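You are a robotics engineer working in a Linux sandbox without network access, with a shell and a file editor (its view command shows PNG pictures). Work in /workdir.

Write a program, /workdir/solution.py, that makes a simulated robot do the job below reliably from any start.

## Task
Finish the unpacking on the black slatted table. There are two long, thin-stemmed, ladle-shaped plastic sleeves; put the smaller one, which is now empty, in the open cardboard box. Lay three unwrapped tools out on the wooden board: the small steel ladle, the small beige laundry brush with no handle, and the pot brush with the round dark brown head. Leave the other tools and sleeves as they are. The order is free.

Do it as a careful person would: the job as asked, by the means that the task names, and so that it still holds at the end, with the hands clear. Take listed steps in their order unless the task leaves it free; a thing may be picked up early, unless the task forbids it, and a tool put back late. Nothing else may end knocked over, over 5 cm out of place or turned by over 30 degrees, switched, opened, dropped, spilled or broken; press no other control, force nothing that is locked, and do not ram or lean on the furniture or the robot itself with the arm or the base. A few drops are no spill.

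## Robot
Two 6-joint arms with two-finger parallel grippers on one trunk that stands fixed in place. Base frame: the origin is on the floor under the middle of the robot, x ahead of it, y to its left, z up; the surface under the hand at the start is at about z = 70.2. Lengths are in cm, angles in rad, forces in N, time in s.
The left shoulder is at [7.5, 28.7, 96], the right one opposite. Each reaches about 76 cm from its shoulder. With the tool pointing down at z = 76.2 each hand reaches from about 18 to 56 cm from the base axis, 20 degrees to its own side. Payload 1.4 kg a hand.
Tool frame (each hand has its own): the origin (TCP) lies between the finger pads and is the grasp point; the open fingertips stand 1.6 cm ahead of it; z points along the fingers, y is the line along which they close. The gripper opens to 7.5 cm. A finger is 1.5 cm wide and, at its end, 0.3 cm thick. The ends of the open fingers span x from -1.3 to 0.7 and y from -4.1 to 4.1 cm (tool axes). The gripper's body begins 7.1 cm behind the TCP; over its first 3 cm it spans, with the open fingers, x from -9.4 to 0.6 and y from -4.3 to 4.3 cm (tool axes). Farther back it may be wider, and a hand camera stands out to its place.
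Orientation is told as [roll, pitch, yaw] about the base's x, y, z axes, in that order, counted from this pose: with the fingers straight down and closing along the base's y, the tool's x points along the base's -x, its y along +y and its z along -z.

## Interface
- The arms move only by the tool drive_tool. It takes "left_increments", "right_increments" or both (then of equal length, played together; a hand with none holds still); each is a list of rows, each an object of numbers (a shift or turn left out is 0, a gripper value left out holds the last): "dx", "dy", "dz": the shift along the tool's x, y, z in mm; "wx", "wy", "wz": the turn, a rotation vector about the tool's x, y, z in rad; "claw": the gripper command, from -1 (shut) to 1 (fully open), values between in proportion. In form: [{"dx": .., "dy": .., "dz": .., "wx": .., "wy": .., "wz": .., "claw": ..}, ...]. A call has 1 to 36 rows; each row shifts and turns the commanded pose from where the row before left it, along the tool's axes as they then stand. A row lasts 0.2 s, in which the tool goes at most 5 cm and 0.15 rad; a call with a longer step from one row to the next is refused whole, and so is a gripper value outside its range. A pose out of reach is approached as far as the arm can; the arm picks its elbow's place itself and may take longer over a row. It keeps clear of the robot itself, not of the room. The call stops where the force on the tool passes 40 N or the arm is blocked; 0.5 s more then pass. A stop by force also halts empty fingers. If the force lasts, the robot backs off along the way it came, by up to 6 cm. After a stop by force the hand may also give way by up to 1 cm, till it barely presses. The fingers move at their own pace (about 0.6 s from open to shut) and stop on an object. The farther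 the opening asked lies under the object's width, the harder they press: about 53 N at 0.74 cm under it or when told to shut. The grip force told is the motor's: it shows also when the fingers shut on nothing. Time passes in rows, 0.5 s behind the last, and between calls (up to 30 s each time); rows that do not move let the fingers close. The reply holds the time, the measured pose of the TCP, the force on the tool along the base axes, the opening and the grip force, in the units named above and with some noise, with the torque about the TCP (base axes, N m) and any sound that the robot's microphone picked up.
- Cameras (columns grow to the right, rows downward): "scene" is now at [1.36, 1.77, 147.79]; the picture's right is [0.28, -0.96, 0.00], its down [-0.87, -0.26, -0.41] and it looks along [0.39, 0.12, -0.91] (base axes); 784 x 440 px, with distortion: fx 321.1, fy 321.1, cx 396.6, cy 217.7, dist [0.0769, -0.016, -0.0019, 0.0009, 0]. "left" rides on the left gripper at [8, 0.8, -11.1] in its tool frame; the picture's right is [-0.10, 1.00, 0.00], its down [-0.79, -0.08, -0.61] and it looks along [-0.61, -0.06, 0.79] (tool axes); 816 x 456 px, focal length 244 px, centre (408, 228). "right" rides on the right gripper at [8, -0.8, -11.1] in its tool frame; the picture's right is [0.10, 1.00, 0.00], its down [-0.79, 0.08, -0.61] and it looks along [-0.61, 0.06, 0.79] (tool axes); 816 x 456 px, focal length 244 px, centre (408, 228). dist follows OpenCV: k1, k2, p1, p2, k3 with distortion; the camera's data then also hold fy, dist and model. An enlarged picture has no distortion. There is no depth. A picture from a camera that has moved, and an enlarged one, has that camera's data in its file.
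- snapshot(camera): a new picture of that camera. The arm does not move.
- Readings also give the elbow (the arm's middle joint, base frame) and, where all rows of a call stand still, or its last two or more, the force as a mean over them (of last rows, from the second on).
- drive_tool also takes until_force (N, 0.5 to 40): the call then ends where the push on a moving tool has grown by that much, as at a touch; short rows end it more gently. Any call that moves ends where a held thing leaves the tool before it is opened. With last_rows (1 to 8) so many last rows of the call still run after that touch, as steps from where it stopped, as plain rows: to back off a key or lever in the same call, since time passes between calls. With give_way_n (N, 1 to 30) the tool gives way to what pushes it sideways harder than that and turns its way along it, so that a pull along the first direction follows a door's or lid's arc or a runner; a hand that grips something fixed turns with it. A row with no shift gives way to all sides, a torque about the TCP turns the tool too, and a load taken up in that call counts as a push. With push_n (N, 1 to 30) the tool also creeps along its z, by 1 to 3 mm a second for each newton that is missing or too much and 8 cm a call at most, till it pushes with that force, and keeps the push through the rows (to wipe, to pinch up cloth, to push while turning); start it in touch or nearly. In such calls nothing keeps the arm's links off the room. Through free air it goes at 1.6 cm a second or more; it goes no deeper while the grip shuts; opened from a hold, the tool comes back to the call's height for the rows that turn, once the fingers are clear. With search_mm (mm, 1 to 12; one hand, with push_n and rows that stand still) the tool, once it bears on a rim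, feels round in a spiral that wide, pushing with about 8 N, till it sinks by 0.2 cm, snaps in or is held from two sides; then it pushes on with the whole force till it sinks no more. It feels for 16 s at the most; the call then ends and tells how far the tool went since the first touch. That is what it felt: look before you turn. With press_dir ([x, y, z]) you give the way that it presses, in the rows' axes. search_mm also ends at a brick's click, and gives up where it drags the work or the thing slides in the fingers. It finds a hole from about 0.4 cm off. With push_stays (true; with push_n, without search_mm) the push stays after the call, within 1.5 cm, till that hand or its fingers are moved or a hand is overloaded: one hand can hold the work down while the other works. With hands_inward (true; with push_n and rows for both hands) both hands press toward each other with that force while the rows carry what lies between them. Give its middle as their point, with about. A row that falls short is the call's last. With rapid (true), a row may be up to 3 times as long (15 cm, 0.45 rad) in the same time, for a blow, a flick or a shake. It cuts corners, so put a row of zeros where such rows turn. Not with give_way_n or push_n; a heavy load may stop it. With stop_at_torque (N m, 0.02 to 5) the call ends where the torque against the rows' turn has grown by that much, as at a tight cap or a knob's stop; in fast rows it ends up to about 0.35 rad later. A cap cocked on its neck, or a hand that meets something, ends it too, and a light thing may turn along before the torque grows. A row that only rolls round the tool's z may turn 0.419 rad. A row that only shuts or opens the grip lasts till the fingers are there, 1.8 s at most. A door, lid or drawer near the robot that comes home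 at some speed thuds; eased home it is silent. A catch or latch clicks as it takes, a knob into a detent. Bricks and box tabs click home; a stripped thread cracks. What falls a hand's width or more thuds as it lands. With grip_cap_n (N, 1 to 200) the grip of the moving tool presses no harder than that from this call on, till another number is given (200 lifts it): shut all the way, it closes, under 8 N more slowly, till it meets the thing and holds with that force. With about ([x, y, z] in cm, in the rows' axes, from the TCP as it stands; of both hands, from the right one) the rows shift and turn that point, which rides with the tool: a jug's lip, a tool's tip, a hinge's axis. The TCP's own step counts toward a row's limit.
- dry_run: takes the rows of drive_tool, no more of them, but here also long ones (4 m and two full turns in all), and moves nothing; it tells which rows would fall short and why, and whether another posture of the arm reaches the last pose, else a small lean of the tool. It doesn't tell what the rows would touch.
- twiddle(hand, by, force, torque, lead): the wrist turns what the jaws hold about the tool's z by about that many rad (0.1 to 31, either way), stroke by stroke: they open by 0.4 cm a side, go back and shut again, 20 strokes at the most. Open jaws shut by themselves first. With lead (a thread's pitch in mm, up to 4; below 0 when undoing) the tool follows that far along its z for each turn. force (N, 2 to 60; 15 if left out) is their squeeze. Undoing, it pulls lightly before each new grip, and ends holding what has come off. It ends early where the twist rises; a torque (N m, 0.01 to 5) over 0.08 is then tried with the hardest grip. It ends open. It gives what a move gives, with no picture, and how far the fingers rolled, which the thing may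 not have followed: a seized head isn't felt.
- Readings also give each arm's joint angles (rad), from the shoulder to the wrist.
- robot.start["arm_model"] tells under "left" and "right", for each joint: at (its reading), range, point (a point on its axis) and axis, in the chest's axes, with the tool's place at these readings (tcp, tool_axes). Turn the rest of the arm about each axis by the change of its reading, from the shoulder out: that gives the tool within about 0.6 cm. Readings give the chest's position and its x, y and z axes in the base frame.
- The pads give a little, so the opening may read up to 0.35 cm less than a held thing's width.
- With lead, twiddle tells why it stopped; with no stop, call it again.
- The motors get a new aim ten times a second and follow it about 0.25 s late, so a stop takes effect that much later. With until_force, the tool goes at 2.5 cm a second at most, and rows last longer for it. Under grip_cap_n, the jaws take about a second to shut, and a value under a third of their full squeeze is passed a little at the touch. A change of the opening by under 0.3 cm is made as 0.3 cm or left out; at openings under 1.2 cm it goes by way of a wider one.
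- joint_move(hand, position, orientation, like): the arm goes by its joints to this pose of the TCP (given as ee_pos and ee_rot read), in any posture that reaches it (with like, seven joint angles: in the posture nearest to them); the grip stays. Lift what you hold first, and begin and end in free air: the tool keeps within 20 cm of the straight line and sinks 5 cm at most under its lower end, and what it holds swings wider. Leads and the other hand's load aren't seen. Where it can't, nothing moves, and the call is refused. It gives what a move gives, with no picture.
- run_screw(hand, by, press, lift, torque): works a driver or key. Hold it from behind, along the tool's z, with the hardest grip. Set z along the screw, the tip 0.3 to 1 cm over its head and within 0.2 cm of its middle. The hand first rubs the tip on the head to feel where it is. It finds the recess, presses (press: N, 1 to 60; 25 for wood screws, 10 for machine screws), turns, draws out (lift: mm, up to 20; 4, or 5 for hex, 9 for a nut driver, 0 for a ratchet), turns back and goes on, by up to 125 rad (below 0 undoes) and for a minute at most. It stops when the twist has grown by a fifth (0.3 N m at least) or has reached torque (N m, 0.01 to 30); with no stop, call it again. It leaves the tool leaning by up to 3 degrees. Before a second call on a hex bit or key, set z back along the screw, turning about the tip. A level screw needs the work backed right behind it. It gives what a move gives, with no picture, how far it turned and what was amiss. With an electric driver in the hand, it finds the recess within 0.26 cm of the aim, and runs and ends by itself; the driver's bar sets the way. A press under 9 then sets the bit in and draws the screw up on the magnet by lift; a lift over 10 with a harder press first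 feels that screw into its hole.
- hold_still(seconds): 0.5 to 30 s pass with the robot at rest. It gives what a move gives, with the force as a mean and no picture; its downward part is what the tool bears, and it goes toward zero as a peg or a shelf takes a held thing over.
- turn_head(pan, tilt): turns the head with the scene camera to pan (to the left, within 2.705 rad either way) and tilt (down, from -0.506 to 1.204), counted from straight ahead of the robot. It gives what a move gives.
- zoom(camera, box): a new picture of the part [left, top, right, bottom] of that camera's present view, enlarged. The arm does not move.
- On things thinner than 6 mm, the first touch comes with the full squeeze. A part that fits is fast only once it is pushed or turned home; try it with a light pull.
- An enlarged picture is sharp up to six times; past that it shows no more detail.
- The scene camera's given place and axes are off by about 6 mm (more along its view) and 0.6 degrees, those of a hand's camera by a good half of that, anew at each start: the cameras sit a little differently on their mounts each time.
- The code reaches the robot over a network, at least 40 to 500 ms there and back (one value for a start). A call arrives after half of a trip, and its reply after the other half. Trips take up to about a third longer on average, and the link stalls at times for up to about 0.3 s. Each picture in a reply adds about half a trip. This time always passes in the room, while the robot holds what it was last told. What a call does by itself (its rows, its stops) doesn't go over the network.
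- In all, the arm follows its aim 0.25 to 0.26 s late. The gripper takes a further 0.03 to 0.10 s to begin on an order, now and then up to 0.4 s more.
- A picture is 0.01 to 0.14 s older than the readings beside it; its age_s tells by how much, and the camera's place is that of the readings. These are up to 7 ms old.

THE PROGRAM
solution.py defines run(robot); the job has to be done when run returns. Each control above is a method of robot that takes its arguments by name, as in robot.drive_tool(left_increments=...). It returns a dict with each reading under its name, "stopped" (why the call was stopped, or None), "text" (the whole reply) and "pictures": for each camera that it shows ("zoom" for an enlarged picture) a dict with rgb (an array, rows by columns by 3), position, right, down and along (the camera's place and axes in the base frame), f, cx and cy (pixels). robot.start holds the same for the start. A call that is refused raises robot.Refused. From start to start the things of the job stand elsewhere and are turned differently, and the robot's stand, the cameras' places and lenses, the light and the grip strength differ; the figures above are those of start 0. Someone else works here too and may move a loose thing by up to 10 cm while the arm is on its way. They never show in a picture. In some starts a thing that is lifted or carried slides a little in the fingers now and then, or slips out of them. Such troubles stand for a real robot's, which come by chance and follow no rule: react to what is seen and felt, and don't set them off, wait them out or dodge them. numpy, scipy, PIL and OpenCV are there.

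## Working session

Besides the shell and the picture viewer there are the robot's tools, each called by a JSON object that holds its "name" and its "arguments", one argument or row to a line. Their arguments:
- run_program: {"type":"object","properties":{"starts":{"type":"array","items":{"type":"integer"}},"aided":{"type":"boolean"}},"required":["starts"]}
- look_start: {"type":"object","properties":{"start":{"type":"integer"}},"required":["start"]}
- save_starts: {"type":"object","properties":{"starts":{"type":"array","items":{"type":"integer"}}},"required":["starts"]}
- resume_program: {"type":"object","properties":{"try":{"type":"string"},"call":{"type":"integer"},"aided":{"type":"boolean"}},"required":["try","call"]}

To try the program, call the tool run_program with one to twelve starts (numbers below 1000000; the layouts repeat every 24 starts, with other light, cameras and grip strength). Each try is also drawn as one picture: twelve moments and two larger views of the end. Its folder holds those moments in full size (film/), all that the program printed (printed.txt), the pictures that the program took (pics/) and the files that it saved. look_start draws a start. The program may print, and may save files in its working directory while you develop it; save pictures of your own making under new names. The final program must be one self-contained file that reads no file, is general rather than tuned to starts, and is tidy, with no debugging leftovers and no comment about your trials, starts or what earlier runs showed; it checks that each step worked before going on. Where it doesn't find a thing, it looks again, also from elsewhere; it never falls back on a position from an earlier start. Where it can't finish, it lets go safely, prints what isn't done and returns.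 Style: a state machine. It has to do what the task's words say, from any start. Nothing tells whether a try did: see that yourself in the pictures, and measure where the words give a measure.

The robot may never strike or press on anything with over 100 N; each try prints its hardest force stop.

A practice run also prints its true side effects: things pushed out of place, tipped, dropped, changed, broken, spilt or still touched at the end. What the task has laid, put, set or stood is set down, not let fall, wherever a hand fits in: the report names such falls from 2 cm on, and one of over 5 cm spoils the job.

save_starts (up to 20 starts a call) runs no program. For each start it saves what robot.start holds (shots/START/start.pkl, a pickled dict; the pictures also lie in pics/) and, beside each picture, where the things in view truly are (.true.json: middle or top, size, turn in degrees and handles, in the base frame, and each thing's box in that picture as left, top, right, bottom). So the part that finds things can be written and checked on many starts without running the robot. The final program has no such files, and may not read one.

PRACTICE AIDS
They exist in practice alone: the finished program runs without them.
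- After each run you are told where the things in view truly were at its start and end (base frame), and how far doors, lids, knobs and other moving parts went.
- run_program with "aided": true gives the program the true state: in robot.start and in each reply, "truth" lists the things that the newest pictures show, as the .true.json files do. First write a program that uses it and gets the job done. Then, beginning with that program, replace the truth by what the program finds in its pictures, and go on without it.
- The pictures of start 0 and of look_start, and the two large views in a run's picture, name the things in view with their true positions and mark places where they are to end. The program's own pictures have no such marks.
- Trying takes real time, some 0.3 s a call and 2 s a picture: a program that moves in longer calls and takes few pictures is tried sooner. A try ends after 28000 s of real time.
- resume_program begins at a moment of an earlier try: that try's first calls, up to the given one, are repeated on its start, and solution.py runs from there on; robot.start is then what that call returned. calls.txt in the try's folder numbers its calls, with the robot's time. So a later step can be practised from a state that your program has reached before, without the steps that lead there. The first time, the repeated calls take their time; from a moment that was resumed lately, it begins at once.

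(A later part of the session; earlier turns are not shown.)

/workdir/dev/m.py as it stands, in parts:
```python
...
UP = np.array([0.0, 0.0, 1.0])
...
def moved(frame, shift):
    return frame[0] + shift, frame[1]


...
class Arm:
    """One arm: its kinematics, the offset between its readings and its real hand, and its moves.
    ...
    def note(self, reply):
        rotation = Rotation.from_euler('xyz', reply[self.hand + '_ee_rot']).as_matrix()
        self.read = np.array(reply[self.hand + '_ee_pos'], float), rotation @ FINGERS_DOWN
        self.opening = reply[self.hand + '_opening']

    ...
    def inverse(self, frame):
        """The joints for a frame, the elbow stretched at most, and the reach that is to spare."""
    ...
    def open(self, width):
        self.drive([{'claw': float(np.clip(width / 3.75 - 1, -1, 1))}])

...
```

```bash
cd /workdir/dev && cat m5.py; cat tail.py; cat tp.py; cat mk.sh; cat util.py
```

```text
# ------------------------------------------------------------------ the state machine

class Job:
    """Each state is a method that does one step, checks it and returns the next state."""

    ORDER = ('laundry brush', 'ladle', 'sleeve', 'pot brush')
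    TRIES = 8          # moves begun for any one thing
    TROUBLES = 25      # interruptions in all
    PARKED = 1.2       # the swing at which an arm is out of the way and out of sight
    FREE, LADEN = 3.2, 1.5    # cm a row

    def __init__(self, robot):
        self.robot = robot
        self.arms = [Arm(robot, 'left'), Arm(robot, 'right')]
        self.head = Head(robot)
        self.world = World()
        self.tries, self.scouted = Counter(), Counter()
        self.troubles = 0
        self.plan = None
        self.load = None    # while a thing is held: (name, its pose as taken, the hand's frame then)
        self.middle = None

    def run(self):
        state = self.begin
        while state:
            try:
                state = state()
            except (Interrupted, self.robot.Refused) as trouble:
                print('Interrupted in %s: %s' % (state.__name__, trouble))
                self.troubles += 1
                if self.troubles > self.TROUBLES + 3:
                    state = self.report
                else:
                    state = self.recover if self.troubles < self.TROUBLES else self.finish

    @property
    def arm(self):
        return self.plan.hold.arm

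    def travel(self, arm, frame):
        arm.follow(route(self.world, arm, frame, self.load), self.LADEN if self.load else self.FREE)

    def park(self):
        for arm in self.arms:
            home = arm.forward(arm.stance(arm.side * self.PARKED))
            if np.linalg.norm(arm.aim[0] - home[0]) > 1:
                self.travel(arm, arm.real(home))

    # -- getting to know the place

    def begin(self):
        for arm in self.arms:
            if arm.read[0][2] < 96:
                arm.unfold()
        self.park()
        return self.orient

    def orient(self):
        """Turn the head until the board and the box are found, then face the work."""
        poses = self.world.poses
        for pan in (0.0, -0.7, 0.7, -1.4, 1.4):
            self.head.face(pan)
            view = [self.head.corrected(self.head.raw_overview())]
            for name in ('board', 'box'):
                if name not in poses:
                    self.world.find(view, name, Pose(*55 * level(pan)[:2], 0), 55)
            if 'board' in poses and 'box' in poses:
                self.head.face(np.arctan2(*(poses['board'].at + poses['box'].at)[1::-1]))
                self.middle = Pose(*52 * level(self.head.pan)[:2], 0)
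                return self.calibrate
        return self.finish

    def calibrate(self):
        """Show the board or the box to each hand and both to the head, and bring the views to agree."""
        poses, shots = self.world.poses, []
        for arm in self.arms:
            name = min(('board', 'box'), key=lambda n: np.linalg.norm(poses[n].at - arm.shoulder))
            pose, size = poses[name], BOARD if name == 'board' else BOX
            offset = (pose.at - arm.shoulder)[:2]
            heading, distance = np.arctan2(*offset[::-1]), np.linalg.norm(offset)
            if distance > 75:
                continue
            depth = abs(level(heading - pose.yaw)[:2]) @ size[:2]
            lean = 0.7 * ramp(distance, 45, 70)
            above = pose.at + (size[2] + 12) * UP - (depth - 7) * level(heading)
            arm.open(5.0)
            self.travel(arm, (above, tool_axes(heading, lean)))
            picture = arm.raw_picture()
            arm.mount = -midway_of_fingers(picture, arm.read, arm.opening)
            shots.append((arm, name, picture, arm.read, refine([picture], name, refine([picture], name, pose)[1])[1]))
            self.park()
        before = dict(poses)
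        self.head.raw_overview()
        for name in ('board', 'box'):
            picture = self.head.raw_close_up(poses[name].at + 4 * UP)
            seen = self.world.find([self.head.corrected(p) for p in (self.head.wide, picture)], name)
            if not seen or seen.distance(before[name]) > 2:
                raise Interrupted('the %s has moved' % name)
            shots.append((self.head, name, picture, None, seen))
        poses.update(calibrate(self.head, self.arms, {name: poses[name] for name in ('board', 'box')}, shots))
        return self.survey

    def survey(self):
        """With the arms out of the way, find everything anew."""
        self.park()
        pictures = self.head.pictures()
        for name in MODELS:
            if not self.world.find(pictures, name, self.middle, 55) and name in GRIPS:
                self.world.poses.pop(name, None)
        self.world.map_table(pictures, self.middle)
        return self.choose

    def scout(self):
        """Look for what the head can't see with the hand cameras, from all round."""
        missing = [name for name in self.ORDER if name not in self.world.poses]
        self.scouted.update(missing)
        for arm in self.arms:
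            arm.open(7.5)
            for swing in (1.2, 0.4, -0.3, -0.9):
                self.travel(arm, arm.forward(arm.stance(arm.side * swing)))
                picture = arm.picture()
                below = Pose(*arm.frame[0][:2], 0)
                missing = [name for name in missing if not self.world.find([picture], name, below, 30)]
                if not missing:
                    break
            self.park()
            if not missing:
                break
        return self.choose

    # -- deciding

    def choose(self):
        todo = [name for name in self.ORDER if not self.world.in_place(name) and self.tries[name] < self.TRIES]
        if any(name not in self.world.poses and self.scouted[name] < 3 for name in todo):
            return self.scout
        for name in todo:
            self.plan = name in self.world.poses and Planner(self.world, self.arms, name).plan()
            if self.plan:
                self.tries[name] += 1
                return self.approach
        return self.finish

    def replan(self):
        """Find a place for what the hand holds: its goal if that can be reached, else bare table."""
        name, pose, _ = self.load
        planner = Planner(self.world, self.arms, name)
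        holds = [(1, 0, self.plan.hold)]
        plan = planner.pair_up(pose, holds, planner.targets) or planner.relay(pose, holds)
        self.plan = plan or self.plan._replace(target=pose)
        return self.carry

    # -- moving one thing

    def pick_frame(self, height=0.0):
        plan = self.plan
        return moved(hold_frame(plan.name, self.world.poses[plan.name], plan.hold, plan.drag), height * UP)

    def put_frame(self, height=0.0):
        _, pose, frame = self.load
        return moved(ride(frame, pose, self.plan.target), height * UP)

    def approach(self):
        for other in self.arms:
            if other is not self.arm:
                home = other.forward(other.stance(other.side * self.PARKED))
                if np.linalg.norm(other.aim[0] - home[0]) > 1:
                    self.travel(other, other.real(home))
        self.arm.open(7.5)
        self.travel(self.arm, self.pick_frame(6.0))
        return self.align

    def align(self):
        """Come down over the thing in steps, looking at it from the hand each time."""
        name, arm = self.plan.name, self.arm
        planned = self.world.poses[name]
        for step, height in enumerate((6.0, 3.4, 3.4, 3.4)):
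            expected = self.world.poses[name]
            arm.settle(self.pick_frame(height), tries=3 if step else 1)
            seen = self.world.find([arm.picture()], name, lenience=0.1)
            if not seen:
                raise Interrupted('the hand does not see the %s' % name)
            if seen.distance(planned) > 3 or abs(wrap(seen.yaw - planned.yaw)) > 0.35 or seen.z != planned.z:
                return self.choose
            if step and seen.distance(expected) < 0.6:
                break
        arm.settle(self.pick_frame(3.4))
        return self.drag if self.plan.drag else self.grasp

    def grasp(self):
        name, arm, grip = self.plan.name, self.arm, GRIPS[self.plan.name]
        goal = self.pick_frame()
        arm.open(grip.opening)
        arm.settle(goal, tries=1)
        arm.settle(goal, tries=2, within=0.25, firm=0.7)
        off = arm.frame[0] - goal[0]
        if off[2] > 1.1:
            raise Interrupted('the fingers did not get down round the %s' % name)
        arm.shut(grip.force)
        if not grip.widths[0] < arm.opening < grip.widths[1]:
            raise Interrupted('the fingers closed to %.1f cm on the %s' % (arm.opening, name))
        sideways = goal[1][:, 1]
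        self.load = name, self.world.poses[name], moved(goal, off - (off @ sideways) * sideways)
        return self.carry

    def drag(self):
        """Press lightly on the brush and draw it over the table."""
        name, arm, target = self.plan.name, self.arm, self.plan.target
        pose, start = self.world.poses[name], self.pick_frame()
        arm.open(DRAG_OPENING)
        arm.settle(moved(start, 1.2 * UP))
        height = arm.frame[0][2]
        for pressed in np.arange(1, 8) * 0.6:
            arm.nudge(-0.6 * UP)
            if pressed - (height - arm.frame[0][2]) > 1.2 and arm.frame[0][2] < start[0][2] + 0.7:
                break
        shift = target.at - pose.at
        arm.nudge(shift * (1 + 1.5 / np.linalg.norm(shift)), wrap(target.yaw - pose.yaw) * UP, pace=0.7)
        arm.nudge(5 * UP - 0.7 * shift / np.linalg.norm(shift))
        self.world.poses[name] = target
        return self.survey

    def holding(self):
        low, high = GRIPS[self.load[0]].widths
        return low < self.arm.opening < high + 0.5

    def carry(self):
        self.travel(self.arm, self.put_frame(self.hover()))
        if not self.holding():
            raise Interrupted('the %s is no longer in the hand' % self.plan.name)
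        return self.set_down

    def hover(self):
        return 17.0 if self.plan.target.z == TABLE + 0.6 else 5.0

    def destination_moved(self):
        """Look whether the board or box under the target is still where it was."""
        if self.plan.target.z not in (TABLE + 0.6, TABLE + BOARD[2]):
            return False
        name = 'box' if self.plan.name == 'sleeve' else 'board'
        old = self.world.poses[name]
        riders = [n for n in GRIPS if n != self.plan.name and n in self.world.poses
                  and self.world.poses[n].z == self.plan.target.z]
        new = self.world.find([self.head.corrected(self.head.raw_overview())], name, lenience=0.2)
        if not new or new.distance(old) < 1.5 and abs(wrap(new.yaw - old.yaw, np.pi)) < 0.1:
            self.world.poses[name] = old
            return False
        new = new._replace(yaw=old.yaw + wrap(new.yaw - old.yaw, np.pi))
        for rider in riders:
            pose = self.world.poses[rider]
            x, y, _ = new.outward(old.inward(pose.at))
            self.world.poses[rider] = pose._replace(x=x, y=y, yaw=pose.yaw + new.yaw - old.yaw)
        return True

    def set_down(self):
        name, arm = self.plan.name, self.arm
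        arm.settle(self.put_frame(self.hover()), tries=2, within=0.3)
        if self.destination_moved():
            return self.replan
        arm.settle(self.put_frame(2.0), tries=2, within=0.3)
        arm.settle(self.put_frame(-0.1), tries=1)
        arm.settle(self.put_frame(-0.1), tries=2, within=0.3, firm=0.7)
        if self.destination_moved():
            return self.replan
        if arm.frame[0][2] > self.put_frame()[0][2] + 1.7:
            raise Interrupted('the %s does not come down to its place' % name)
        self.let_go()
        self.world.poses[name] = self.plan.target
        return self.survey

    def let_go(self):
        self.load = None
        self.arm.open(GRIPS[self.plan.name].release)
        self.arm.nudge(4 * UP)

    # -- trouble and the end

    def recover(self):
        if self.middle is None:
            return self.begin
        if self.world.table is None:
            self.park()
            return self.calibrate
        if self.load and self.holding():
            self.arm.nudge(3 * UP)
            return self.replan
        if self.plan:
            self.let_go()
        return self.survey

    def finish(self):
        """Put back what is still held and take the hands away."""
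        if self.load:
            self.plan = self.plan._replace(target=self.load[1])
            self.travel(self.arm, self.put_frame(0.3))
            self.let_go()
        self.park()
        return self.report

    def report(self):
        ready = 'board' in self.world.poses and 'box' in self.world.poses
        left = [name for name in self.ORDER if not (ready and self.world.in_place(name))]
        print('Not done: %s.' % ', '.join(left) if left else 'Done: the sleeve is in the box, the tools on the board.')


def run(robot):
    Job(robot).run()


# ---- dev logging
import pickle as _pk, time as _tm
_N={'board':'wooden board','box':'dispatch carton','sleeve':'sauce ladle sleeve','ladle':'sauce ladle','laundry brush':'laundry brush','pot brush':'coir pot brush','cup':'paper cup'}
class _Spy:
    def __init__(s,r): s._r=r; s.start=r.start; s.Refused=r.Refused; s.truth={}; s.t=0; s.calls=0; s.see(r.start)
    def see(s,r):
        s.t=r.get('time',s.t)
        for t in r.get('truth') or []:
            if t['name']=='laundry brush' and any(u['name']=='laundry brush sleeve' and np.hypot(*np.subtract(u['centre'],t['centre'])[:2])<2.5 for u in r['truth']): continue
            s.truth[t['name']]=t
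        return r
    def __getattr__(s,k):
        def f(**kw):
            s.calls+=1; r=s.see(getattr(s._r,k)(**kw))
            if 'out of reach' in r.get('text',''): _log('TEXT',[l for l in r['text'].split('\n') if 'out of reach' in l][0][:200])
            return r
        return f
_L=[];_P=[];_S=[None];_pics={}
def _log(*a): _L.append('%3d %5.1f '%(_S[0].calls,_S[0].t)+' '.join(str(x) for x in a))
def _f(v,d=1): return '['+' '.join('%.*f'%(d,x) for x in v)+']'
def _terr(name,pose):
    t=_S[0].truth.get(_N[name])
    if not t or not pose: return ''
    c=np.array(t['centre'][:2]); y=np.radians(t.get('yaw',0))
    if name=='sleeve':
        k=np.array(t['corners']); a=(k[0]+k[1])/2; b=(k[2]+k[3])/2; c=((a+b)/2)[:2]; y=np.arctan2(*(a-b)[1::-1])
    if name=='pot brush' and t['tilt']>10: c=c+.47*level(y)[:2]
    return 'err '+_f([*(pose.at[:2]-c),np.degrees(wrap(pose.yaw-y,MODELS[name].period))])
def _keep(p):
    k=id(p['rgb'])
    if k not in _pics: _pics[k]=(p['rgb'],len(_pics),cv2.imencode('.jpg',p['rgb'],[1,95])[1],cv2.imencode('.png',p['clear'])[1])
    return {**{a:b for a,b in p.items() if a not in('rgb','clear')},'id':_pics[k][1]}
def _patch():
    f0=World.find; b0=World.best_of; sc=[]
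    def best_of(s,*a): r=b0(s,*a); sc.append(round(r[0],2)); return r
    def find(s,pictures,name,*a,**k):
        sc.clear(); last=s.poses.get(name); ps=dict(s.poses); r=f0(s,pictures,name,*a,**k)
        _P.append(dict(pics=[_keep(p) for p in pictures],name=name,last=last and tuple(last),found=r and tuple(r),truth=dict(_S[0].truth),poses={n:tuple(p) for n,p in ps.items()}))
        _log('  find#%d'%(len(_P)-1),'hand' if pictures[0]['position'][2]<135 else 'head',name,sc,r and _f([r.x,r.y,np.degrees(r.yaw),r.z]),_terr(name,r)); return r
    World.find=find; World.best_of=best_of
    s0=Arm.settle
    def settle(s,goal,*a,**k):
        s0(s,goal,*a,**k); p,R=s.frame; _log('    settle',_f(goal[0]),'off tool-xy/z',_f([(p-goal[0])@np.cross(goal[1][:,1],UP),(p-goal[0])@goal[1][:,1],(p-goal[0])[2]],2),'rot',_f(np.degrees(turn_between(goal[1],R))))
    Arm.settle=settle
    h0=Arm.shut
    def shut(s,f): h0(s,f); _log('    shut',s.opening)
    Arm.shut=shut
    for n in 'begin orient calibrate survey scout choose replan approach align grasp drag carry set_down recover finish'.split():
        def mk(n,g):
            def st(s):
                t=_tm.process_time(); _log(n.upper()); r=g(s)
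                if n in('choose','replan') and s.plan and r.__name__ in('approach','carry'):
                    p=s.plan; _log('  plan',p.name,'drag' if p.drag else '',p.hold.arm.hand,'merit %.2f place %.1f head %.0f lean %.0f'%(p.merit,p.hold.place,np.degrees(p.hold.heading),np.degrees(p.hold.lean)),'->',_f([p.target.x,p.target.y,np.degrees(wrap(p.target.yaw)),p.target.z]),'cpu %.1f'%(_tm.process_time()-t))
                if n=='calibrate':
                    _log('  head',_f(s.head.offset[:3]),_f(np.degrees(s.head.offset[3:]),2),*[a.hand+_f(a.shift,2)+_f(np.degrees(a.twist))+'%.2f'%a.mount for a in s.arms],*[k+_terr(k,s.world.poses[k]) for k in('board','box')])
                return r
            st.__name__=n; return st
        setattr(Job,n,mk(n,getattr(Job,n)))
    c0=calibrate
    def cal(head,arms,poses,shots):
        _P.append(dict(name='cal',poses={n:tuple(p) for n,p in poses.items()},truth=dict(_S[0].truth),mounts=[a.mount for a in arms],wide=_keep(head.wide),shots=[('head' if o is head else o.hand,n,_keep(p),r,tuple(f)) for o,n,p,r,f in shots]))
        return c0(head,arms,poses,shots)
    globals()['calibrate']=cal
def run(robot):
    _S[0]=_Spy(robot); _patch(); pr=print
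    globals()['print']=lambda *a:(_log('PRINT',*a),pr(*a))
    try: Job(_S[0]).run()
    finally:
        open('log.txt','w').write('\n'.join(_L)+'\n'); _pk.dump((_P,{v[1]:v[2:] for v in _pics.values()}),open('finds.pkl','wb'))
import sys,time,pickle,numpy as np
from util import load,surveys
import m,tv
from m import *
def world_of(run):
    L=load(run); T=L[-1]['truth']; pics=[L[0]['pic']]+[e['pic'] for e in L if e['tag']=='tile']; cast=colour_cast(L[0]['pic']['rgb'])
    for p in pics: p['cast']=cast; p['clear']=np.full(p['rgb'].shape[:2],255,np.uint8); p['position']=np.array(p['position'])
    w=World()
    for n in tv.N: w.poses[n]=Pose(*tv.true(T,n))
    b=w.poses['board']; w.poses['cup']=Pose(b.x+15.5,b.y-12,0)
    return w,pics
class R: start=pickle.load(open('../shots/0/start.pkl','rb'))
def txt(p): return 'NONE' if not p else '%s%s %.2f x%.1f l%.0f>(%.0f,%.0f,%.0f)'%('D' if p.drag else '',p.hold.arm.hand[0],p.merit,p.hold.place,np.degrees(p.hold.lean),p.target.x,p.target.y,np.degrees(wrap(p.target.yaw)))
if __name__=='__main__':
  for run in surveys():
    k=run.split('start')[1]
    if k=='1' or len(sys.argv)>1 and k not in sys.argv[1:]: continue
    w,pics=world_of(run); arms=[Arm(R,'left'),Arm(R,'right')]; t=time.time(); out=k.ljust(3)
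    true=dict(w.poses)
    for n in w.poses: w.poses[n]=refine(pics,n,w.poses[n])[1]
    e=np.mean([w.poses[n].at-true[n].at for n in('sleeve','laundry brush','pot brush')],0)
    w.map_table(pics,Pose(52,-5,0)); w.poses=true; w.clutter[:,:2]-=e[:2]; w.table.low=w.table.low-e[:2]
    for n in Job.ORDER:
        for i in range(3):
            p=Planner(w,arms,n).plan(); out+=txt(p)+' '
            if not p: break
            w.poses[n]=p.target
            if w.in_place(n): break
        out+='| '
    print(out,'%.0fs'%(time.time()-t),flush=True)
cd /workdir/dev; cat m1.py m2.py m3.py m4.py m5.py > m.py
if [ "$1" = final ]; then cp m.py ../solution.py; else cat m.py tail.py > ../solution.py; fi
import pickle,cv2,numpy as np,glob
np.set_printoptions(precision=2,suppress=True,linewidth=160)
def load(run):
    L=pickle.load(open(glob.glob(f'/workdir/runs/{run}/**/log.pkl',recursive=True)[0],'rb'))
    for e in L:
        if 'pic' in e: e['pic']['rgb']=cv2.imdecode(e['pic'].pop('jpg'),1)
    return L
def proj(p,P):
    d=np.asarray(P,float)-p['position']; z=d@p['along']; x,y=(d@p['right'])/z,(d@p['down'])/z
    if 'dist' in p:
        k=p['dist']; r2=x*x+y*y; g=1+k[0]*r2+k[1]*r2*r2
        x,y=x*g+2*k[2]*x*y+k[3]*(r2+2*x*x),y*g+k[2]*(r2+2*y*y)+2*k[3]*x*y
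    return np.stack([p['cx']+p['f']*x,p['cy']+p.get('fy',p['f'])*y],-1)
def rect(t,z,size=None):
    a=np.radians(t['yaw']); u=np.array([np.cos(a),np.sin(a),0]); v=np.array([-u[1],u[0],0]); c=np.array([*t['centre'][:2],z]); s=size or t['size']
    return np.array([c+u*s[0]/2*i+v*s[1]/2*j for i,j in((1,1),(1,-1),(-1,-1),(-1,1))])
def sheet(ims,name,cols=2,scale=1):
    h=max(i.shape[0] for i in ims); w=max(i.shape[1] for i in ims)
    ims=[np.pad(i if i.ndim==3 else np.dstack([i]*3),((0,h-i.shape[0]),(0,w-i.shape[1]),(0,0))) for i in ims]
    while len(ims)%cols: ims.append(ims[0]*0)
    S=np.vstack([np.hstack(ims[i:i+cols]) for i in range(0,len(ims),cols)])
    if scale!=1: S=cv2.resize(S,None,fx=scale,fy=scale,interpolation=cv2.INTER_AREA)
    cv2.imwrite(f'/workdir/pics/{name}.png',np.ascontiguousarray(S[:,:,::-1]))
def ortho(p,c,z,half,res=.05,yaw=0):
    g=np.arange(-half[0],half[0],res); k=np.arange(-half[1],half[1],res)
    U,V=np.meshgrid(g,-k); a=np.radians(yaw)
    P=np.stack([c[0]+U*np.cos(a)-V*np.sin(a),c[1]+U*np.sin(a)+V*np.cos(a),U*0+z],-1)
    m=proj(p,P).astype(np.float32)
    im=cv2.remap(p['rgb'],m[...,0],m[...,1],cv2.INTER_LINEAR).copy()
    for x in range(-int(half[0]),int(half[0])+1):
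        for y in range(-int(half[1]),int(half[1])+1):
            if x%2==0 and y%2==0: cv2.circle(im,(int(round((x+half[0])/res)),int(round((half[1]-y)/res))),2 if x%10 or y%10 else 4,(0,255,0),-1)
    return im
def surveys():
    import re
    R=sorted(glob.glob('/workdir/runs/01[345]_start*'),key=lambda s:int(s.split('start')[1]))
    return [r.split('/')[-1] for r in R]
```

{"name": "run_program", "arguments": {
  "starts": [0],
  "aided": true
}}

```text
start 0: the program ran to its end; ended at 319 s after 192 calls; force stops 29, the hardest at 40 N; side effects: sauce ladle sleeve is still touched; picture: runs/017_start0/film.png
truly, at the start (base frame, cm): sauce ladle sleeve middle [59.9, -3.5, 70.9]; dispatch carton middle [34.7, 16.8, 76.7], turned -90.0 degrees; sauce ladle middle [28.4, -12.7, 70.6], turned -1.0 degrees; wooden board middle [40.0, -28.0, 71.3], turned 0.0 degrees; laundry brush middle [61.0, -27.5, 71.4], turned -155.0 degrees; coir pot brush middle [77.7, 27.1, 74.6], turned 16.0 degrees; paper cup middle [55.5, -40.0, 75.8], turned -90.0 degrees
truly, at the end (base frame, cm): sauce ladle sleeve middle [35.7, 14.1, 88.9]; dispatch carton middle [34.7, 16.8, 76.7], turned -90.0 degrees; sauce ladle middle [41.1, -22.9, 73.0], turned -6.0 degrees; wooden board middle [40.0, -28.0, 71.3], turned 0.0 degrees; laundry brush middle [32.7, -27.9, 73.6], turned 157.0 degrees; coir pot brush middle [77.7, 27.1, 74.6], turned 16.0 degrees; flat brush sleeve middle [67.8, -10.0, 71.0]
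om after the stop); the commanded pose is now the measured one
Interrupted in recover: stopped in row 4 (right hand): the force on the tool passed its limit at 40 N (the readings are from after the stop); the commanded pose is now the measured one
Interrupted in set_down: stopped in row 8 (right hand): the force on the tool passed its limit at 40 N (the readings are from after the stop); the commanded pose is now the measured one
Interrupted in recover: stopped in row 6 (right hand): the force on the tool passed its limit at 40 N (the readings are from after the stop); the commanded pose is now the measured one
Interrupted in recover: stopped in row 6 (right hand): the force on the tool passed its limit at 40 N (the readings are from after the stop); the commanded pose is now the measured one
Interrupted in set_down: stopped in row 5 (right hand): the force on the tool passed its limit at 40 N (the readings are from after the stop); the commanded pose is now the measured one
Interrupted in set_down: stopped in row 8 (right hand): the force on the tool passed its limit at 40 N (the readings are from after the stop); the commanded pose is now the measured one
Interrupted in set_down: stopped in row 9 (right hand): the force on the tool passed its limit at 40 N (the readings are from after the stop); the commanded pose is now the measured one
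Interrupted in recover: stopped in row 5 (right hand): the force on the tool passed its limit at 40 N (the readings are from after the stop); the commanded pose is now the measured one
Interrupted in set_down: stopped in row 8 (right hand): the force on the tool passed its limit at 40 N (the readings are from after the stop); the commanded pose is now the measured one
Interrupted in finish: stopped in row 9 (right hand): the force on the tool passed its limit at 40 N (the readings are from after the stop); the commanded pose is now the measured one
Interrupted in finish: stopped in row 6 (right hand): the force on the tool passed its limit at 40 N (the readings are from after the stop); the commanded pose is now the measured one
Interrupted in finish: stopped in row 36 (right hand): the force on the tool passed its limit at 40 N (the readings are from after the stop); the commanded pose is now the measured one
Interrupted in finish: stopped in row 24 (right hand): the force on the tool passed its limit at 40 N (the readings are from after the stop); the commanded pose is now the measured one
Not done: sleeve, pot brush.
```

```bash
cd /workdir/runs/017_start0 && ls . film | head -40; cut -c1-190 log.txt | head -130
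```

```text
.:
calls.txt
film
film.png
finds.pkl
log.txt
pics
printed.txt
solution.py

film:
00_0s.png
01_20s.png
02_36s.png
03_85s.png
04_98s.png
05_129s.png
06_143s.png
07_188s.png
08_217s.png
09_251s.png
10_283s.png
11_319s.png
  0   0.0 BEGIN
  2   9.8 ORIENT
  4  11.1   find#0 head board [0.58] [41.2 -28.5 0.0 70.2] err [1.2 -0.5 0.0]
  4  11.1   find#1 head box [0.59] [37.3 17.1 90.2 70.2] err [2.6 0.2 0.2]
  5  14.5 CALIBRATE
 15  34.4   find#2 head board [0.76] [41.5 -29.1 1.0 70.2] err [1.5 -1.1 1.0]
 16  34.4   find#3 head box [0.71] [36.5 16.5 90.2 70.2] err [1.8 -0.3 0.2]
 16  34.4   head [-0.2 0.3 0.5] [-0.76 -0.44 0.12] left[0.05 -0.12 -0.46][4.9 -1.7 -0.4]0.12 right[0.07 -0.01 -0.37][0.8 2.7 3.2]0.43 boarderr [0.1 0.3 0.4] boxerr [0.5 0.4 0.3]
 16  34.4 SURVEY
 21  34.4   find#5 head board [0.9] [40.1 -27.7 0.4 70.2] err [0.1 0.3 0.4]
 21  34.4   find#6 head box [0.84] [35.2 17.4 90.3 70.2] err [0.5 0.6 0.3]
 21  34.4   find#7 head cup [0.6] [55.7 -39.6 0.0 70.2] err [0.2 0.4 -1.7]
 21  34.4   find#8 head sleeve [0.73] [60.3 -2.9 4.0 70.2] err [0.2 0.6 0.5]
 21  34.4   find#9 head ladle [0.66] [27.8 -12.3 0.0 70.2] err [-0.6 0.4 1.0]
 21  34.4   find#10 head laundry brush [0.89] [61.5 -27.1 29.1 70.2] err [0.5 0.4 4.1]
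 21  34.4   find#11 head pot brush [0.61] [79.0 28.1 14.1 73.1] err [0.8 0.9 -1.9]
 21  34.4 CHOOSE
 21  34.4   plan laundry brush  right merit 0.65 place 0.0 head -11 lean 20 -> [33.4 -28.0 -17.4 72.4] cpu 0.3
 21  34.4 APPROACH
 23  64.1 ALIGN
 24  65.1     settle [61.5 -27.1 78.4] off tool-xy/z [-0.13 0.17 -0.33] rot [-0.0 0.4 0.0]
 25  65.1   find#12 hand laundry brush [0.84] [62.0 -27.1 32.1 70.2] err [1.0 0.4 7.1]
 28  68.6     settle [62.0 -27.1 75.8] off tool-xy/z [0.13 0.07 -0.16] rot [-0.1 0.0 -0.2]
 29  68.6   find#13 hand laundry brush [0.8] [62.3 -27.2 32.1 70.2] err [1.3 0.3 7.1]
 32  71.3     settle [62.3 -27.2 75.8] off tool-xy/z [0.15 -0.09 0.20] rot [0.1 -0.3 0.0]
 32  71.3 GRASP
 34  74.0     settle [62.3 -27.2 72.4] off tool-xy/z [-0.24 0.12 -0.28] rot [-0.1 0.7 0.0]
 35  74.8     settle [62.3 -27.2 72.4] off tool-xy/z [0.12 -0.03 -0.12] rot [0.2 0.0 0.0]
 36  76.8     shut 6.25
 36  76.8 CARRY
 38  86.6 SET_DOWN
 38  86.6     settle [33.5 -28.1 79.5] off tool-xy/z [0.04 0.03 0.13] rot [-0.5 -0.0 0.1]
 39  86.6   find#14 head board [0.53] [39.6 -27.2 0.4 70.2] err [-0.4 0.8 0.4]
 40  88.6     settle [33.5 -28.1 76.5] off tool-xy/z [-0.03 0.08 -0.03] rot [-0.2 0.4 -0.3]
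 41  90.2     settle [33.5 -28.1 74.4] off tool-xy/z [-0.01 -0.05 -0.01] rot [0.1 -0.0 0.1]
 41  90.2     settle [33.5 -28.1 74.4] off tool-xy/z [-0.01 -0.05 -0.01] rot [0.1 -0.0 0.1]
 42  90.2   find#15 head board [0.52] [39.6 -27.2 0.4 70.2] err [-0.4 0.8 0.4]
 44  93.5 SURVEY
 50  97.7   find#16 head board [0.9] [40.1 -27.7 0.4 70.2] err [0.1 0.3 0.4]
 50  97.7   find#17 head box [0.84] [35.2 17.5 90.3 70.2] err [0.5 0.7 0.3]
 50  97.7   find#18 head cup [0.61, 0.61] [55.7 -39.6 0.0 70.2] err [0.2 0.4 -1.7]
 50  97.7   find#19 head sleeve [0.73] [60.2 -2.9 5.0 70.2] err [0.1 0.6 1.5]
 50  97.7   find#20 head ladle [0.66] [27.8 -12.3 0.0 70.2] err [-0.6 0.4 1.0]
 50  97.7   find#21 head laundry brush [0.89] [32.9 -27.8 -20.4 72.4] err [0.2 0.1 2.6]
 50  97.7   find#22 head pot brush [0.62] [79.1 28.2 15.1 73.1] err [0.9 1.0 -0.9]
 50  97.7 CHOOSE
 50  97.7   plan ladle  right merit 0.93 place 2.2 head 0 lean 0 -> [40.4 -22.7 -6.1 72.4] cpu 0.3
 50  97.7 APPROACH
 52 107.4 ALIGN
 53 108.2     settle [30.0 -12.3 78.3] off tool-xy/z [-0.24 -0.11 -0.20] rot [0.0 0.5 0.3]
 54 108.2   find#23 hand ladle [0.58] [27.4 -11.7 0.0 70.2] err [-1.0 1.0 1.0]
 56 110.9     settle [29.6 -11.7 75.7] off tool-xy/z [-0.00 -0.09 -0.11] rot [0.0 0.1 -0.4]
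 57 110.9   find#24 hand ladle [0.55] [27.3 -11.7 -1.0 70.2] err [-1.1 1.0 0.0]
 60 113.9     settle [29.5 -11.7 75.7] off tool-xy/z [-0.13 -0.12 -0.10] rot [0.2 0.2 0.2]
 60 113.9 GRASP
 62 117.5     settle [29.5 -11.7 72.3] off tool-xy/z [0.49 0.34 0.72] rot [-0.8 -1.3 0.2]
 63 118.8     settle [29.5 -11.7 72.3] off tool-xy/z [-0.09 0.01 -0.01] rot [-0.0 0.0 0.0]
 64 121.2     shut 1.62
 64 121.2 CARRY
 66 130.8 SET_DOWN
 67 131.7     settle [42.5 -22.9 79.5] off tool-xy/z [0.03 -0.08 -0.03] rot [0.2 -0.0 0.2]
 68 131.7   find#25 head board [0.6] [39.8 -27.2 1.4 70.2] err [-0.2 0.8 1.4]
 69 133.6     settle [42.5 -22.9 76.5] off tool-xy/z [-0.04 0.08 0.19] rot [-0.2 0.2 -0.2]
 70 135.0     settle [42.5 -22.9 74.4] off tool-xy/z [0.01 0.05 0.06] rot [-0.2 0.2 -0.1]
 70 135.0     settle [42.5 -22.9 74.4] off tool-xy/z [0.01 0.05 0.06] rot [-0.2 0.2 -0.1]
 71 135.0   find#26 head board [0.57] [39.8 -27.2 1.4 70.2] err [-0.2 0.8 1.4]
 73 138.3 SURVEY
 79 143.1   find#27 head board [0.84] [40.1 -27.7 0.4 70.2] err [0.1 0.3 0.4]
 79 143.1   find#28 head box [0.84] [35.2 17.4 90.3 70.2] err [0.5 0.6 0.3]
 79 143.1   find#29 head cup [0.61, 0.61] [55.7 -39.6 0.0 70.2] err [0.2 0.4 -1.7]
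 79 143.1   find#30 head sleeve [0.73] [60.3 -2.9 4.0 70.2] err [0.2 0.6 0.5]
 79 143.1   find#31 head ladle [0.56] [40.7 -22.4 -5.1 72.4] err [-0.4 0.5 0.9]
 79 143.1   find#32 head laundry brush [0.89] [32.9 -27.8 -20.4 72.4] err [0.2 0.1 2.6]
 79 143.1   find#33 head pot brush [0.62] [79.0 28.1 14.1 73.1] err [0.9 0.9 -1.9]
 79 143.1 CHOOSE
 79 143.1   plan sleeve  right merit 0.15 place -1.0 head 0 lean 28 -> [35.2 18.9 101.8 70.8] cpu 0.0
 79 143.1 APPROACH
 81 155.0 ALIGN
 82 156.0     settle [59.3 -2.9 78.2] off tool-xy/z [-0.15 -0.04 -0.46] rot [-0.1 0.1 0.0]
 83 156.0   find#34 hand sleeve [0.72] [61.2 -2.2 5.0 70.2] err [1.1 1.2 1.5]
 85 159.2     settle [60.2 -2.3 75.6] off tool-xy/z [0.05 -0.12 0.00] rot [0.4 0.1 -0.0]
 86 159.2   find#35 hand sleeve [0.68] [61.9 -2.0 4.0 70.2] err [1.8 1.5 0.5]
 89 163.1     settle [60.9 -2.0 75.6] off tool-xy/z [-0.38 -0.10 -0.02] rot [-0.1 0.2 0.1]
 90 163.1   find#36 hand sleeve [0.68] [61.4 -2.3 7.0 70.2] err [1.3 1.2 3.5]
 93 167.1     settle [60.4 -2.4 75.6] off tool-xy/z [0.39 0.24 0.86] rot [-0.5 -1.0 0.0]
 94 167.1   find#37 hand sleeve [0.7] [61.2 -2.4 5.0 70.2] err [1.1 1.1 1.5]
 97 170.2     settle [60.2 -2.4 75.6] off tool-xy/z [0.04 0.09 0.40] rot [0.2 -0.2 0.3]
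 97 170.2 GRASP
 99 173.6     settle [60.2 -2.4 72.2] off tool-xy/z [0.10 0.02 0.45] rot [0.0 -0.3 0.2]
101 175.2     settle [60.2 -2.4 72.2] off tool-xy/z [0.13 0.02 0.40] rot [0.0 -0.3 0.1]
102 179.9     shut 0.2
102 179.9 CARRY
104 193.4 SET_DOWN
105 194.5     settle [35.4 18.0 90.2] off tool-xy/z [-0.08 -0.04 -0.17] rot [-0.1 -0.1 -0.0]
106 194.5   find#38 head box [0.56] [34.7 17.7 89.3 70.2] err [-0.0 0.9 -0.7]
107 196.8 PRINT Interrupted in set_down: stopped in row 7 (right hand): the force on the tool passed its limit at 40 N (the readings are from after the stop); the commanded pose is now the m
107 196.8 RECOVER
108 198.2 PRINT Interrupted in recover: stopped in row 5 (right hand): the force on the tool passed its limit at 40 N (the readings are from after the stop); the commanded pose is now the me
108 198.2 RECOVER
109 199.7 PRINT Interrupted in recover: stopped in row 5 (right hand): the force on the tool passed its limit at 40 N (the readings are from after the stop); the commanded pose is now the me
109 199.7 RECOVER
110 201.4 PRINT Interrupted in recover: stopped in row 6 (right hand): the force on the tool passed its limit at 40 N (the readings are from after the stop); the commanded pose is now the me
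110 201.4 RECOVER
111 203.1 PRINT Interrupted in recover: stopped in row 6 (right hand): the force on the tool passed its limit at 40 N (the readings are from after the stop); the commanded pose is now the me
111 203.1 RECOVER
112 204.8 PRINT Interrupted in recover: stopped in row 6 (right hand): the force on the tool passed its limit at 40 N (the readings are from after the stop); the commanded pose is now the me
112 204.8 RECOVER
113 206.6 REPLAN
113 206.6   plan sleeve  right merit 0.51 place -1.0 head 0 lean 28 -> [35.2 18.9 110.4 70.8] cpu 0.0
113 206.6 CARRY
114 208.1 SET_DOWN
116 210.7     settle [35.5 18.1 90.2] off tool-xy/z [0.12 -0.25 0.17] rot [0.9 -1.1 -1.5]
117 210.7   find#39 head box [0.53] [34.7 17.7 90.3 70.2] err [-0.0 0.9 0.3]
118 213.2 PRINT Interrupted in set_down: stopped in row 8 (right hand): the force on the tool passed its limit at 40 N (the readings are from after the stop); the commanded pose is now the m
118 213.2 RECOVER
119 215.3 REPLAN
119 215.3   plan sleeve  right merit 0.51 place -1.0 head 0 lean 28 -> [35.2 18.9 110.4 70.8] cpu 0.0
119 215.3 CARRY
120 216.3 SET_DOWN
121 217.2     settle [35.5 18.1 90.2] off tool-xy/z [-0.19 -0.10 -0.19] rot [0.6 0.1 -0.3]
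122 217.2   find#40 head box [0.54] [34.7 17.7 89.3 70.2] err [-0.0 0.9 -0.7]
123 220.0 PRINT Interrupted in set_down: stopped in row 9 (right hand): the force on the tool passed its limit at 40 N (the readings are from after the stop); the commanded pose is now the m
123 220.0 RECOVER
124 221.4 PRINT Interrupted in recover: stopped in row 5 (right hand): the force on the tool passed its limit at 40 N (the readings are from after the stop); the commanded pose is now the me
124 221.4 RECOVER
125 223.3 REPLAN
125 223.3   plan sleeve  right merit 0.51 place -1.0 head 0 lean 28 -> [35.2 18.9 110.4 70.8] cpu 0.0
125 223.3 CARRY
126 224.8 PRINT Interrupted in carry: stopped in row 2 (right hand): the force on the tool passed its limit at 40 N (the readings are from after the stop); the commanded pose is now the meas
126 224.8 RECOVER
```

View /workdir/runs/017_start0/film.png

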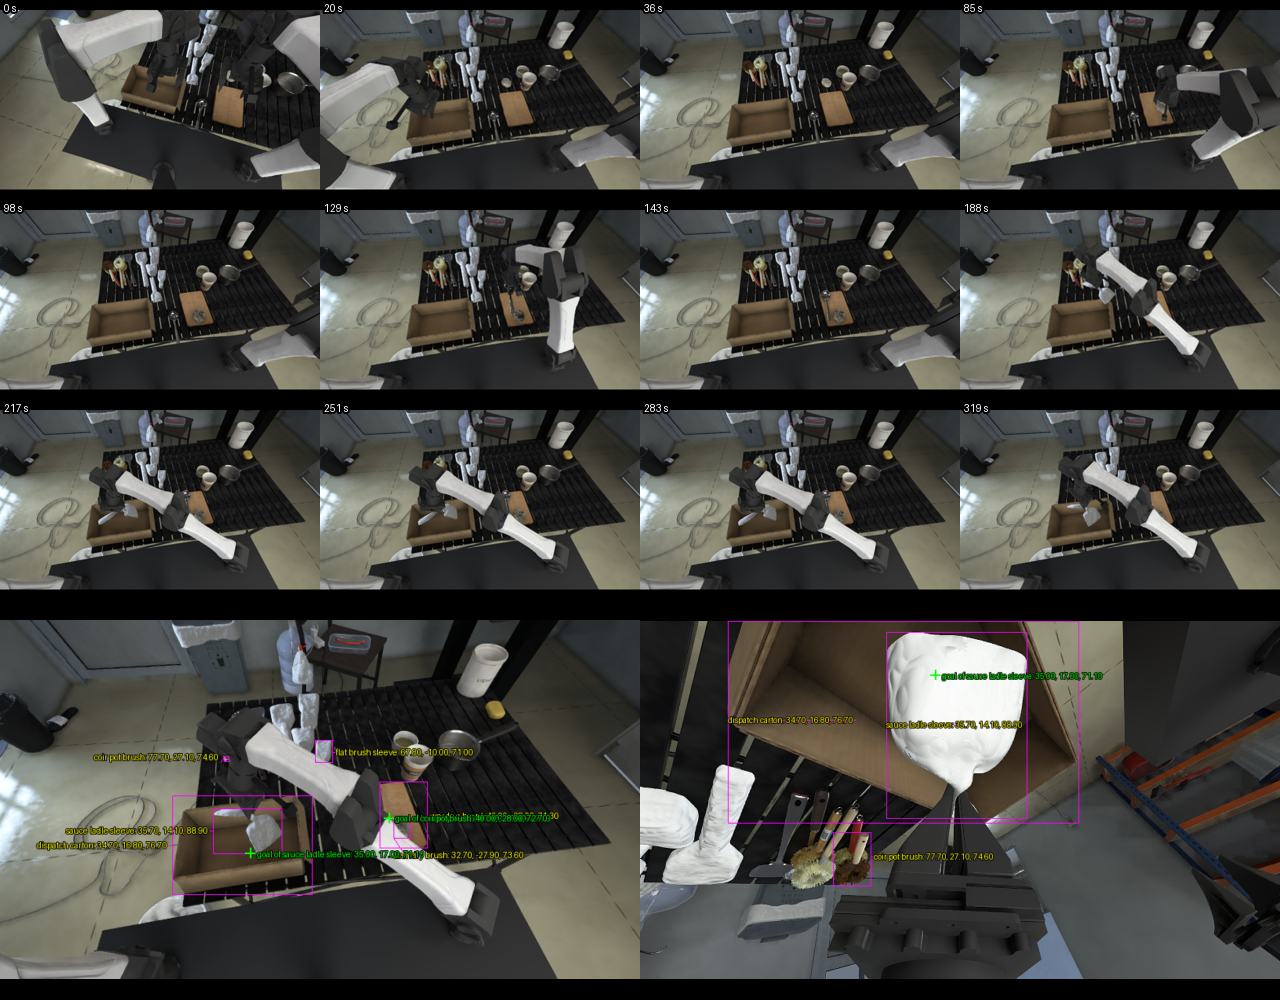

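```bash
cd /workdir/runs/017_start0 && sed -n 100,112p calls.txt | cut -c1-600; ls pics | head -5; ls pics | wc -l
```

```text
100 174.4 s drive_tool
101 175.2 s drive_tool
102 179.9 s drive_tool
103 187.8 s drive_tool
104 193.4 s drive_tool
105 194.5 s drive_tool
106 194.6 s snapshot
107 196.8 s drive_tool
108 198.2 s drive_tool
109 199.7 s drive_tool
110 201.4 s drive_tool
111 203.1 s drive_tool
112 204.8 s drive_tool
000_left.json
000_left.png
000_right.json
000_right.png
000_scene.json
96
```

```bash
cd /workdir/dev && cat m.py > ../solution.py && cat >> ../solution.py <<'EOF'

def run(robot):
    a=Arm(robot,'right'); a.shift=np.zeros(3)
    def show(t,r):
        a.note(r); j,s=a.inverse(a.read)
        print(t,np.round(a.read[0],1),'F',r['right_force'],'M',r['right_moment'],'q',np.round(j,2),'spare %.1f'%s,'STOP' if r['stopped'] else '')
    show('start',robot.start)
    def mv(d,n,t):
        v=a.read[1].T@np.array(d,float)*10/n
        show(t,robot.drive_tool(right_increments=[dict(dx=v[0],dy=v[1],dz=v[2])]*n))
    mv([0,0,-1],4,'down'); mv([0,0,-1],4,'down'); mv([0,0,2],4,'up')
    u=np.array([.5,.86,0])
    for i in range(5):
        mv(-1.5*u,4,'in'); mv([0,0,-2],4,'down'); mv([0,0,2],4,'up')
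EOF
```

```text
(no output)
```

{"name": "resume_program", "arguments": {
  "try": "017_start0",
  "call": 106,
  "aided": true
}}

```text
start 0: the program ran to its end; ended at 220 s after 18 calls; force stops 6, the hardest at 40 N; side effects: sauce ladle sleeve is still touched; picture: runs/018_start0/film.png
truly, at the start (base frame, cm): sauce ladle sleeve middle [59.9, -3.5, 70.9]; dispatch carton middle [34.7, 16.8, 76.7], turned -90.0 degrees; sauce ladle middle [28.4, -12.7, 70.6], turned -1.0 degrees; wooden board middle [40.0, -28.0, 71.3], turned 0.0 degrees; laundry brush middle [61.0, -27.5, 71.4], turned -155.0 degrees; coir pot brush middle [77.7, 27.1, 74.6], turned 16.0 degrees; paper cup middle [55.5, -40.0, 75.8], turned -90.0 degrees
truly, at the end (base frame, cm): sauce ladle sleeve middle [35.6, 16.7, 82.2]; dispatch carton middle [34.7, 16.8, 76.7], turned -90.0 degrees; sauce ladle middle [41.1, -22.9, 73.0], turned -6.0 degrees; wooden board middle [40.0, -28.0, 71.3], turned 0.0 degrees; laundry brush middle [32.7, -27.9, 73.6], turned 157.0 degrees; coir pot brush middle [77.7, 27.1, 74.6], turned 16.0 degrees; skimmer middle [79.2, 17.1, 71.3], turned 15.0 degrees; flat brush sleeve middle [67.8, -10.0, 71.0]; nylon pot brush middle [74.8, 19.8, 73.9], turned 4.0 degrees; sisal pot brush middle [75.8, 18.4, 71.9], turned 9.0 degrees
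start [35.2 18.  90.4] F [6.0, 8.2, 1.8] M [-0.05, 0.07, -0.02] q [ 0.97  1.04  0.6   1.1   0.36 -0.78] spare 0.8 
down [35.2 18.  89.8] F [8.1, 10.6, 1.7] M [-0.07, 0.02, -0.02] q [ 0.97  1.02  0.67  1.05  0.36 -0.78] spare 1.2 
down [35.2 18.1 88.9] F [4.7, 8.2, 1.7] M [-0.09, 0.07, -0.04] q [ 0.97  1.01  0.71  1.02  0.37 -0.78] spare 1.4 
up [35.2 17.9 89.2] F [-0.2, 0.8, -0.4] M [0.01, 0.01, -0.03] q [ 0.97  1.02  0.69  1.04  0.36 -0.78] spare 1.3 STOP
in [35.2 17.9 89.1] F [-9.5, -12.6, -4.3] M [0.07, -0.04, 0.01] q [ 0.97  1.    0.73  1.01  0.36 -0.78] spare 1.5 STOP
down [35.2 18.2 88.4] F [9.6, 13.2, 5.3] M [-0.07, -0.01, 0.0] q [ 0.97  1.    0.76  0.96  0.37 -0.78] spare 1.7 
up [35.2 18.  88.1] F [4.5, 6.4, 1.6] M [-0.07, 0.08, -0.02] q [ 0.97  1.    0.75  0.98  0.36 -0.78] spare 1.7 STOP
in [35.1 18.  88. ] F [-7.1, -9.2, -3.8] M [0.07, -0.07, -0.03] q [ 0.97  0.98  0.8   0.94  0.36 -0.78] spare 2.0 STOP
down [35.2 18.3 87.3] F [6.4, 8.6, 4.4] M [-0.1, 0.0, -0.02] q [ 0.97  0.99  0.82  0.91  0.37 -0.78] spare 2.2 
up [35.2 18.  87.3] F [-13.1, -18.9, -5.9] M [0.07, 0.04, 0.0] q [ 0.97  0.99  0.82  0.92  0.36 -0.78] spare 2.2 
in [35.2 17.9 87.4] F [-8.5, -11.3, -3.5] M [0.05, -0.02, 0.02] q [ 0.97  0.96  0.86  0.89  0.36 -0.78] spare 2.5 STOP
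down [35.3 18.2 86.8] F [7.7, 11.6, 2.3] M [0.0, -0.06, 0.0] q [ 0.97  0.97  0.88  0.85  0.37 -0.78] spare 2.6 
up [35.2 17.9 86.9] F [-9.7, -10.7, -4.7] M [0.07, 0.02, 0.02] q [ 0.97  0.96  0.88  0.87  0.36 -0.78] spare 2.7 
in [35.2 17.8 87. ] F [-4.6, -6.8, -2.1] M [0.04, -0.03, -0.01] q [ 0.97  0.94  0.94  0.83  0.36 -0.78] spare 3.1 STOP
down [35.3 18.1 86.4] F [1.0, 1.4, 3.0] M [-0.08, 0.08, 0.0] q [ 0.97  0.94  0.95  0.79  0.37 -0.78] spare 3.2 
up [35.2 17.8 86.5] F [-11.3, -15.4, -4.3] M [0.11, 0.04, -0.03] q [ 0.97  0.94  0.95  0.81  0.36 -0.78] spare 3.2 
in [35.2 17.7 86.7] F [14.0, 19.3, 1.1] M [0.04, 0.07, 0.02] q [ 0.97  0.9   1.03  0.74  0.36 -0.78] spare 3.9 
down [35.3 17.5 85.6] F [8.9, 12.1, 1.5] M [0.07, 0.08, -0.02] q [ 0.97  0.89  1.09  0.68  0.35 -0.78] spare 4.6 
up [35.2 17.1 85.5] F [-4.9, -6.2, -5.7] M [0.25, 0.04, -0.02] q [ 0.97  0.88  1.1   0.69  0.34 -0.79] spare 4.7
```

```bash
cd /workdir/dev && cat m.py > ../solution.py && cat >> ../solution.py <<'EOF'

def run(robot):
    a=Arm(robot,'right'); a.shift=np.zeros(3); out=[]
    def show(t,r):
        a.note(r); j,s=a.inverse(a.read); q=np.array(r['right_joint angles'])[[0,1,3,4,5,6]]
        if r['stopped']: a.aim=a.read
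        out.append(' '.join(map(str,(t,np.round(a.read[0],1),'aim',np.round(a.aim[0],1),'F',r['right_force'],'q',q,'lag',np.round(a.inverse(a.aim)[0]-q,3),'spare %.1f'%s,r['stopped'] or ''))))
    def mv(d,n,t):
        v=a.aim[1].T@np.array(d,float)*10/n; a.aim=moved(a.aim,np.array(d,float))
        show(t,robot.drive_tool(right_increments=[dict(dx=v[0],dy=v[1],dz=v[2])]*n))
    show('start',robot.start)
    out.append(robot.start['text'])
    u=np.array([.5,.86,0])
    mv(-3*u,1,'in fast')
    mv(-3*u,1,'in fast')
    mv(-3*u,8,'in')
    mv(-3*u,8,'in')
    mv(3*UP,8,'up')
    mv(-3*UP,8,'down')
    mv(3*u,8,'out')
    mv(3*UP,8,'up')
    mv(-3*UP,8,'down')
    r=robot.hold_still(seconds=2); show('still',r); out.append(r['text'])
    open('log.txt','w').write('\n'.join(out))
EOF
```

```text
(no output)
```

{"name": "resume_program", "arguments": {
  "try": "017_start0",
  "call": 106,
  "aided": true
}}

```text
start 0: the program ran to its end; ended at 211 s after 10 calls; force stops 7, the hardest at 40 N; side effects: sauce ladle sleeve is still touched; picture: runs/019_start0/film.png
truly, at the start (base frame, cm): sauce ladle sleeve middle [59.9, -3.5, 70.9]; dispatch carton middle [34.7, 16.8, 76.7], turned -90.0 degrees; sauce ladle middle [28.4, -12.7, 70.6], turned -1.0 degrees; wooden board middle [40.0, -28.0, 71.3], turned 0.0 degrees; laundry brush middle [61.0, -27.5, 71.4], turned -155.0 degrees; coir pot brush middle [77.7, 27.1, 74.6], turned 16.0 degrees; paper cup middle [55.5, -40.0, 75.8], turned -90.0 degrees
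truly, at the end (base frame, cm): sauce ladle sleeve middle [35.5, 17.2, 82.6]; dispatch carton middle [34.7, 16.8, 76.7], turned -90.0 degrees; sauce ladle middle [41.1, -22.9, 73.0], turned -6.0 degrees; wooden board middle [40.0, -28.0, 71.3], turned 0.0 degrees; laundry brush middle [32.7, -27.9, 73.6], turned 157.0 degrees; coir pot brush middle [77.7, 27.1, 74.6], turned 16.0 degrees; skimmer middle [79.2, 17.1, 71.3], turned 15.0 degrees; nylon pot brush middle [74.8, 19.8, 73.9], turned 4.0 degrees; flat brush sleeve middle [67.8, -10.0, 71.0]
```

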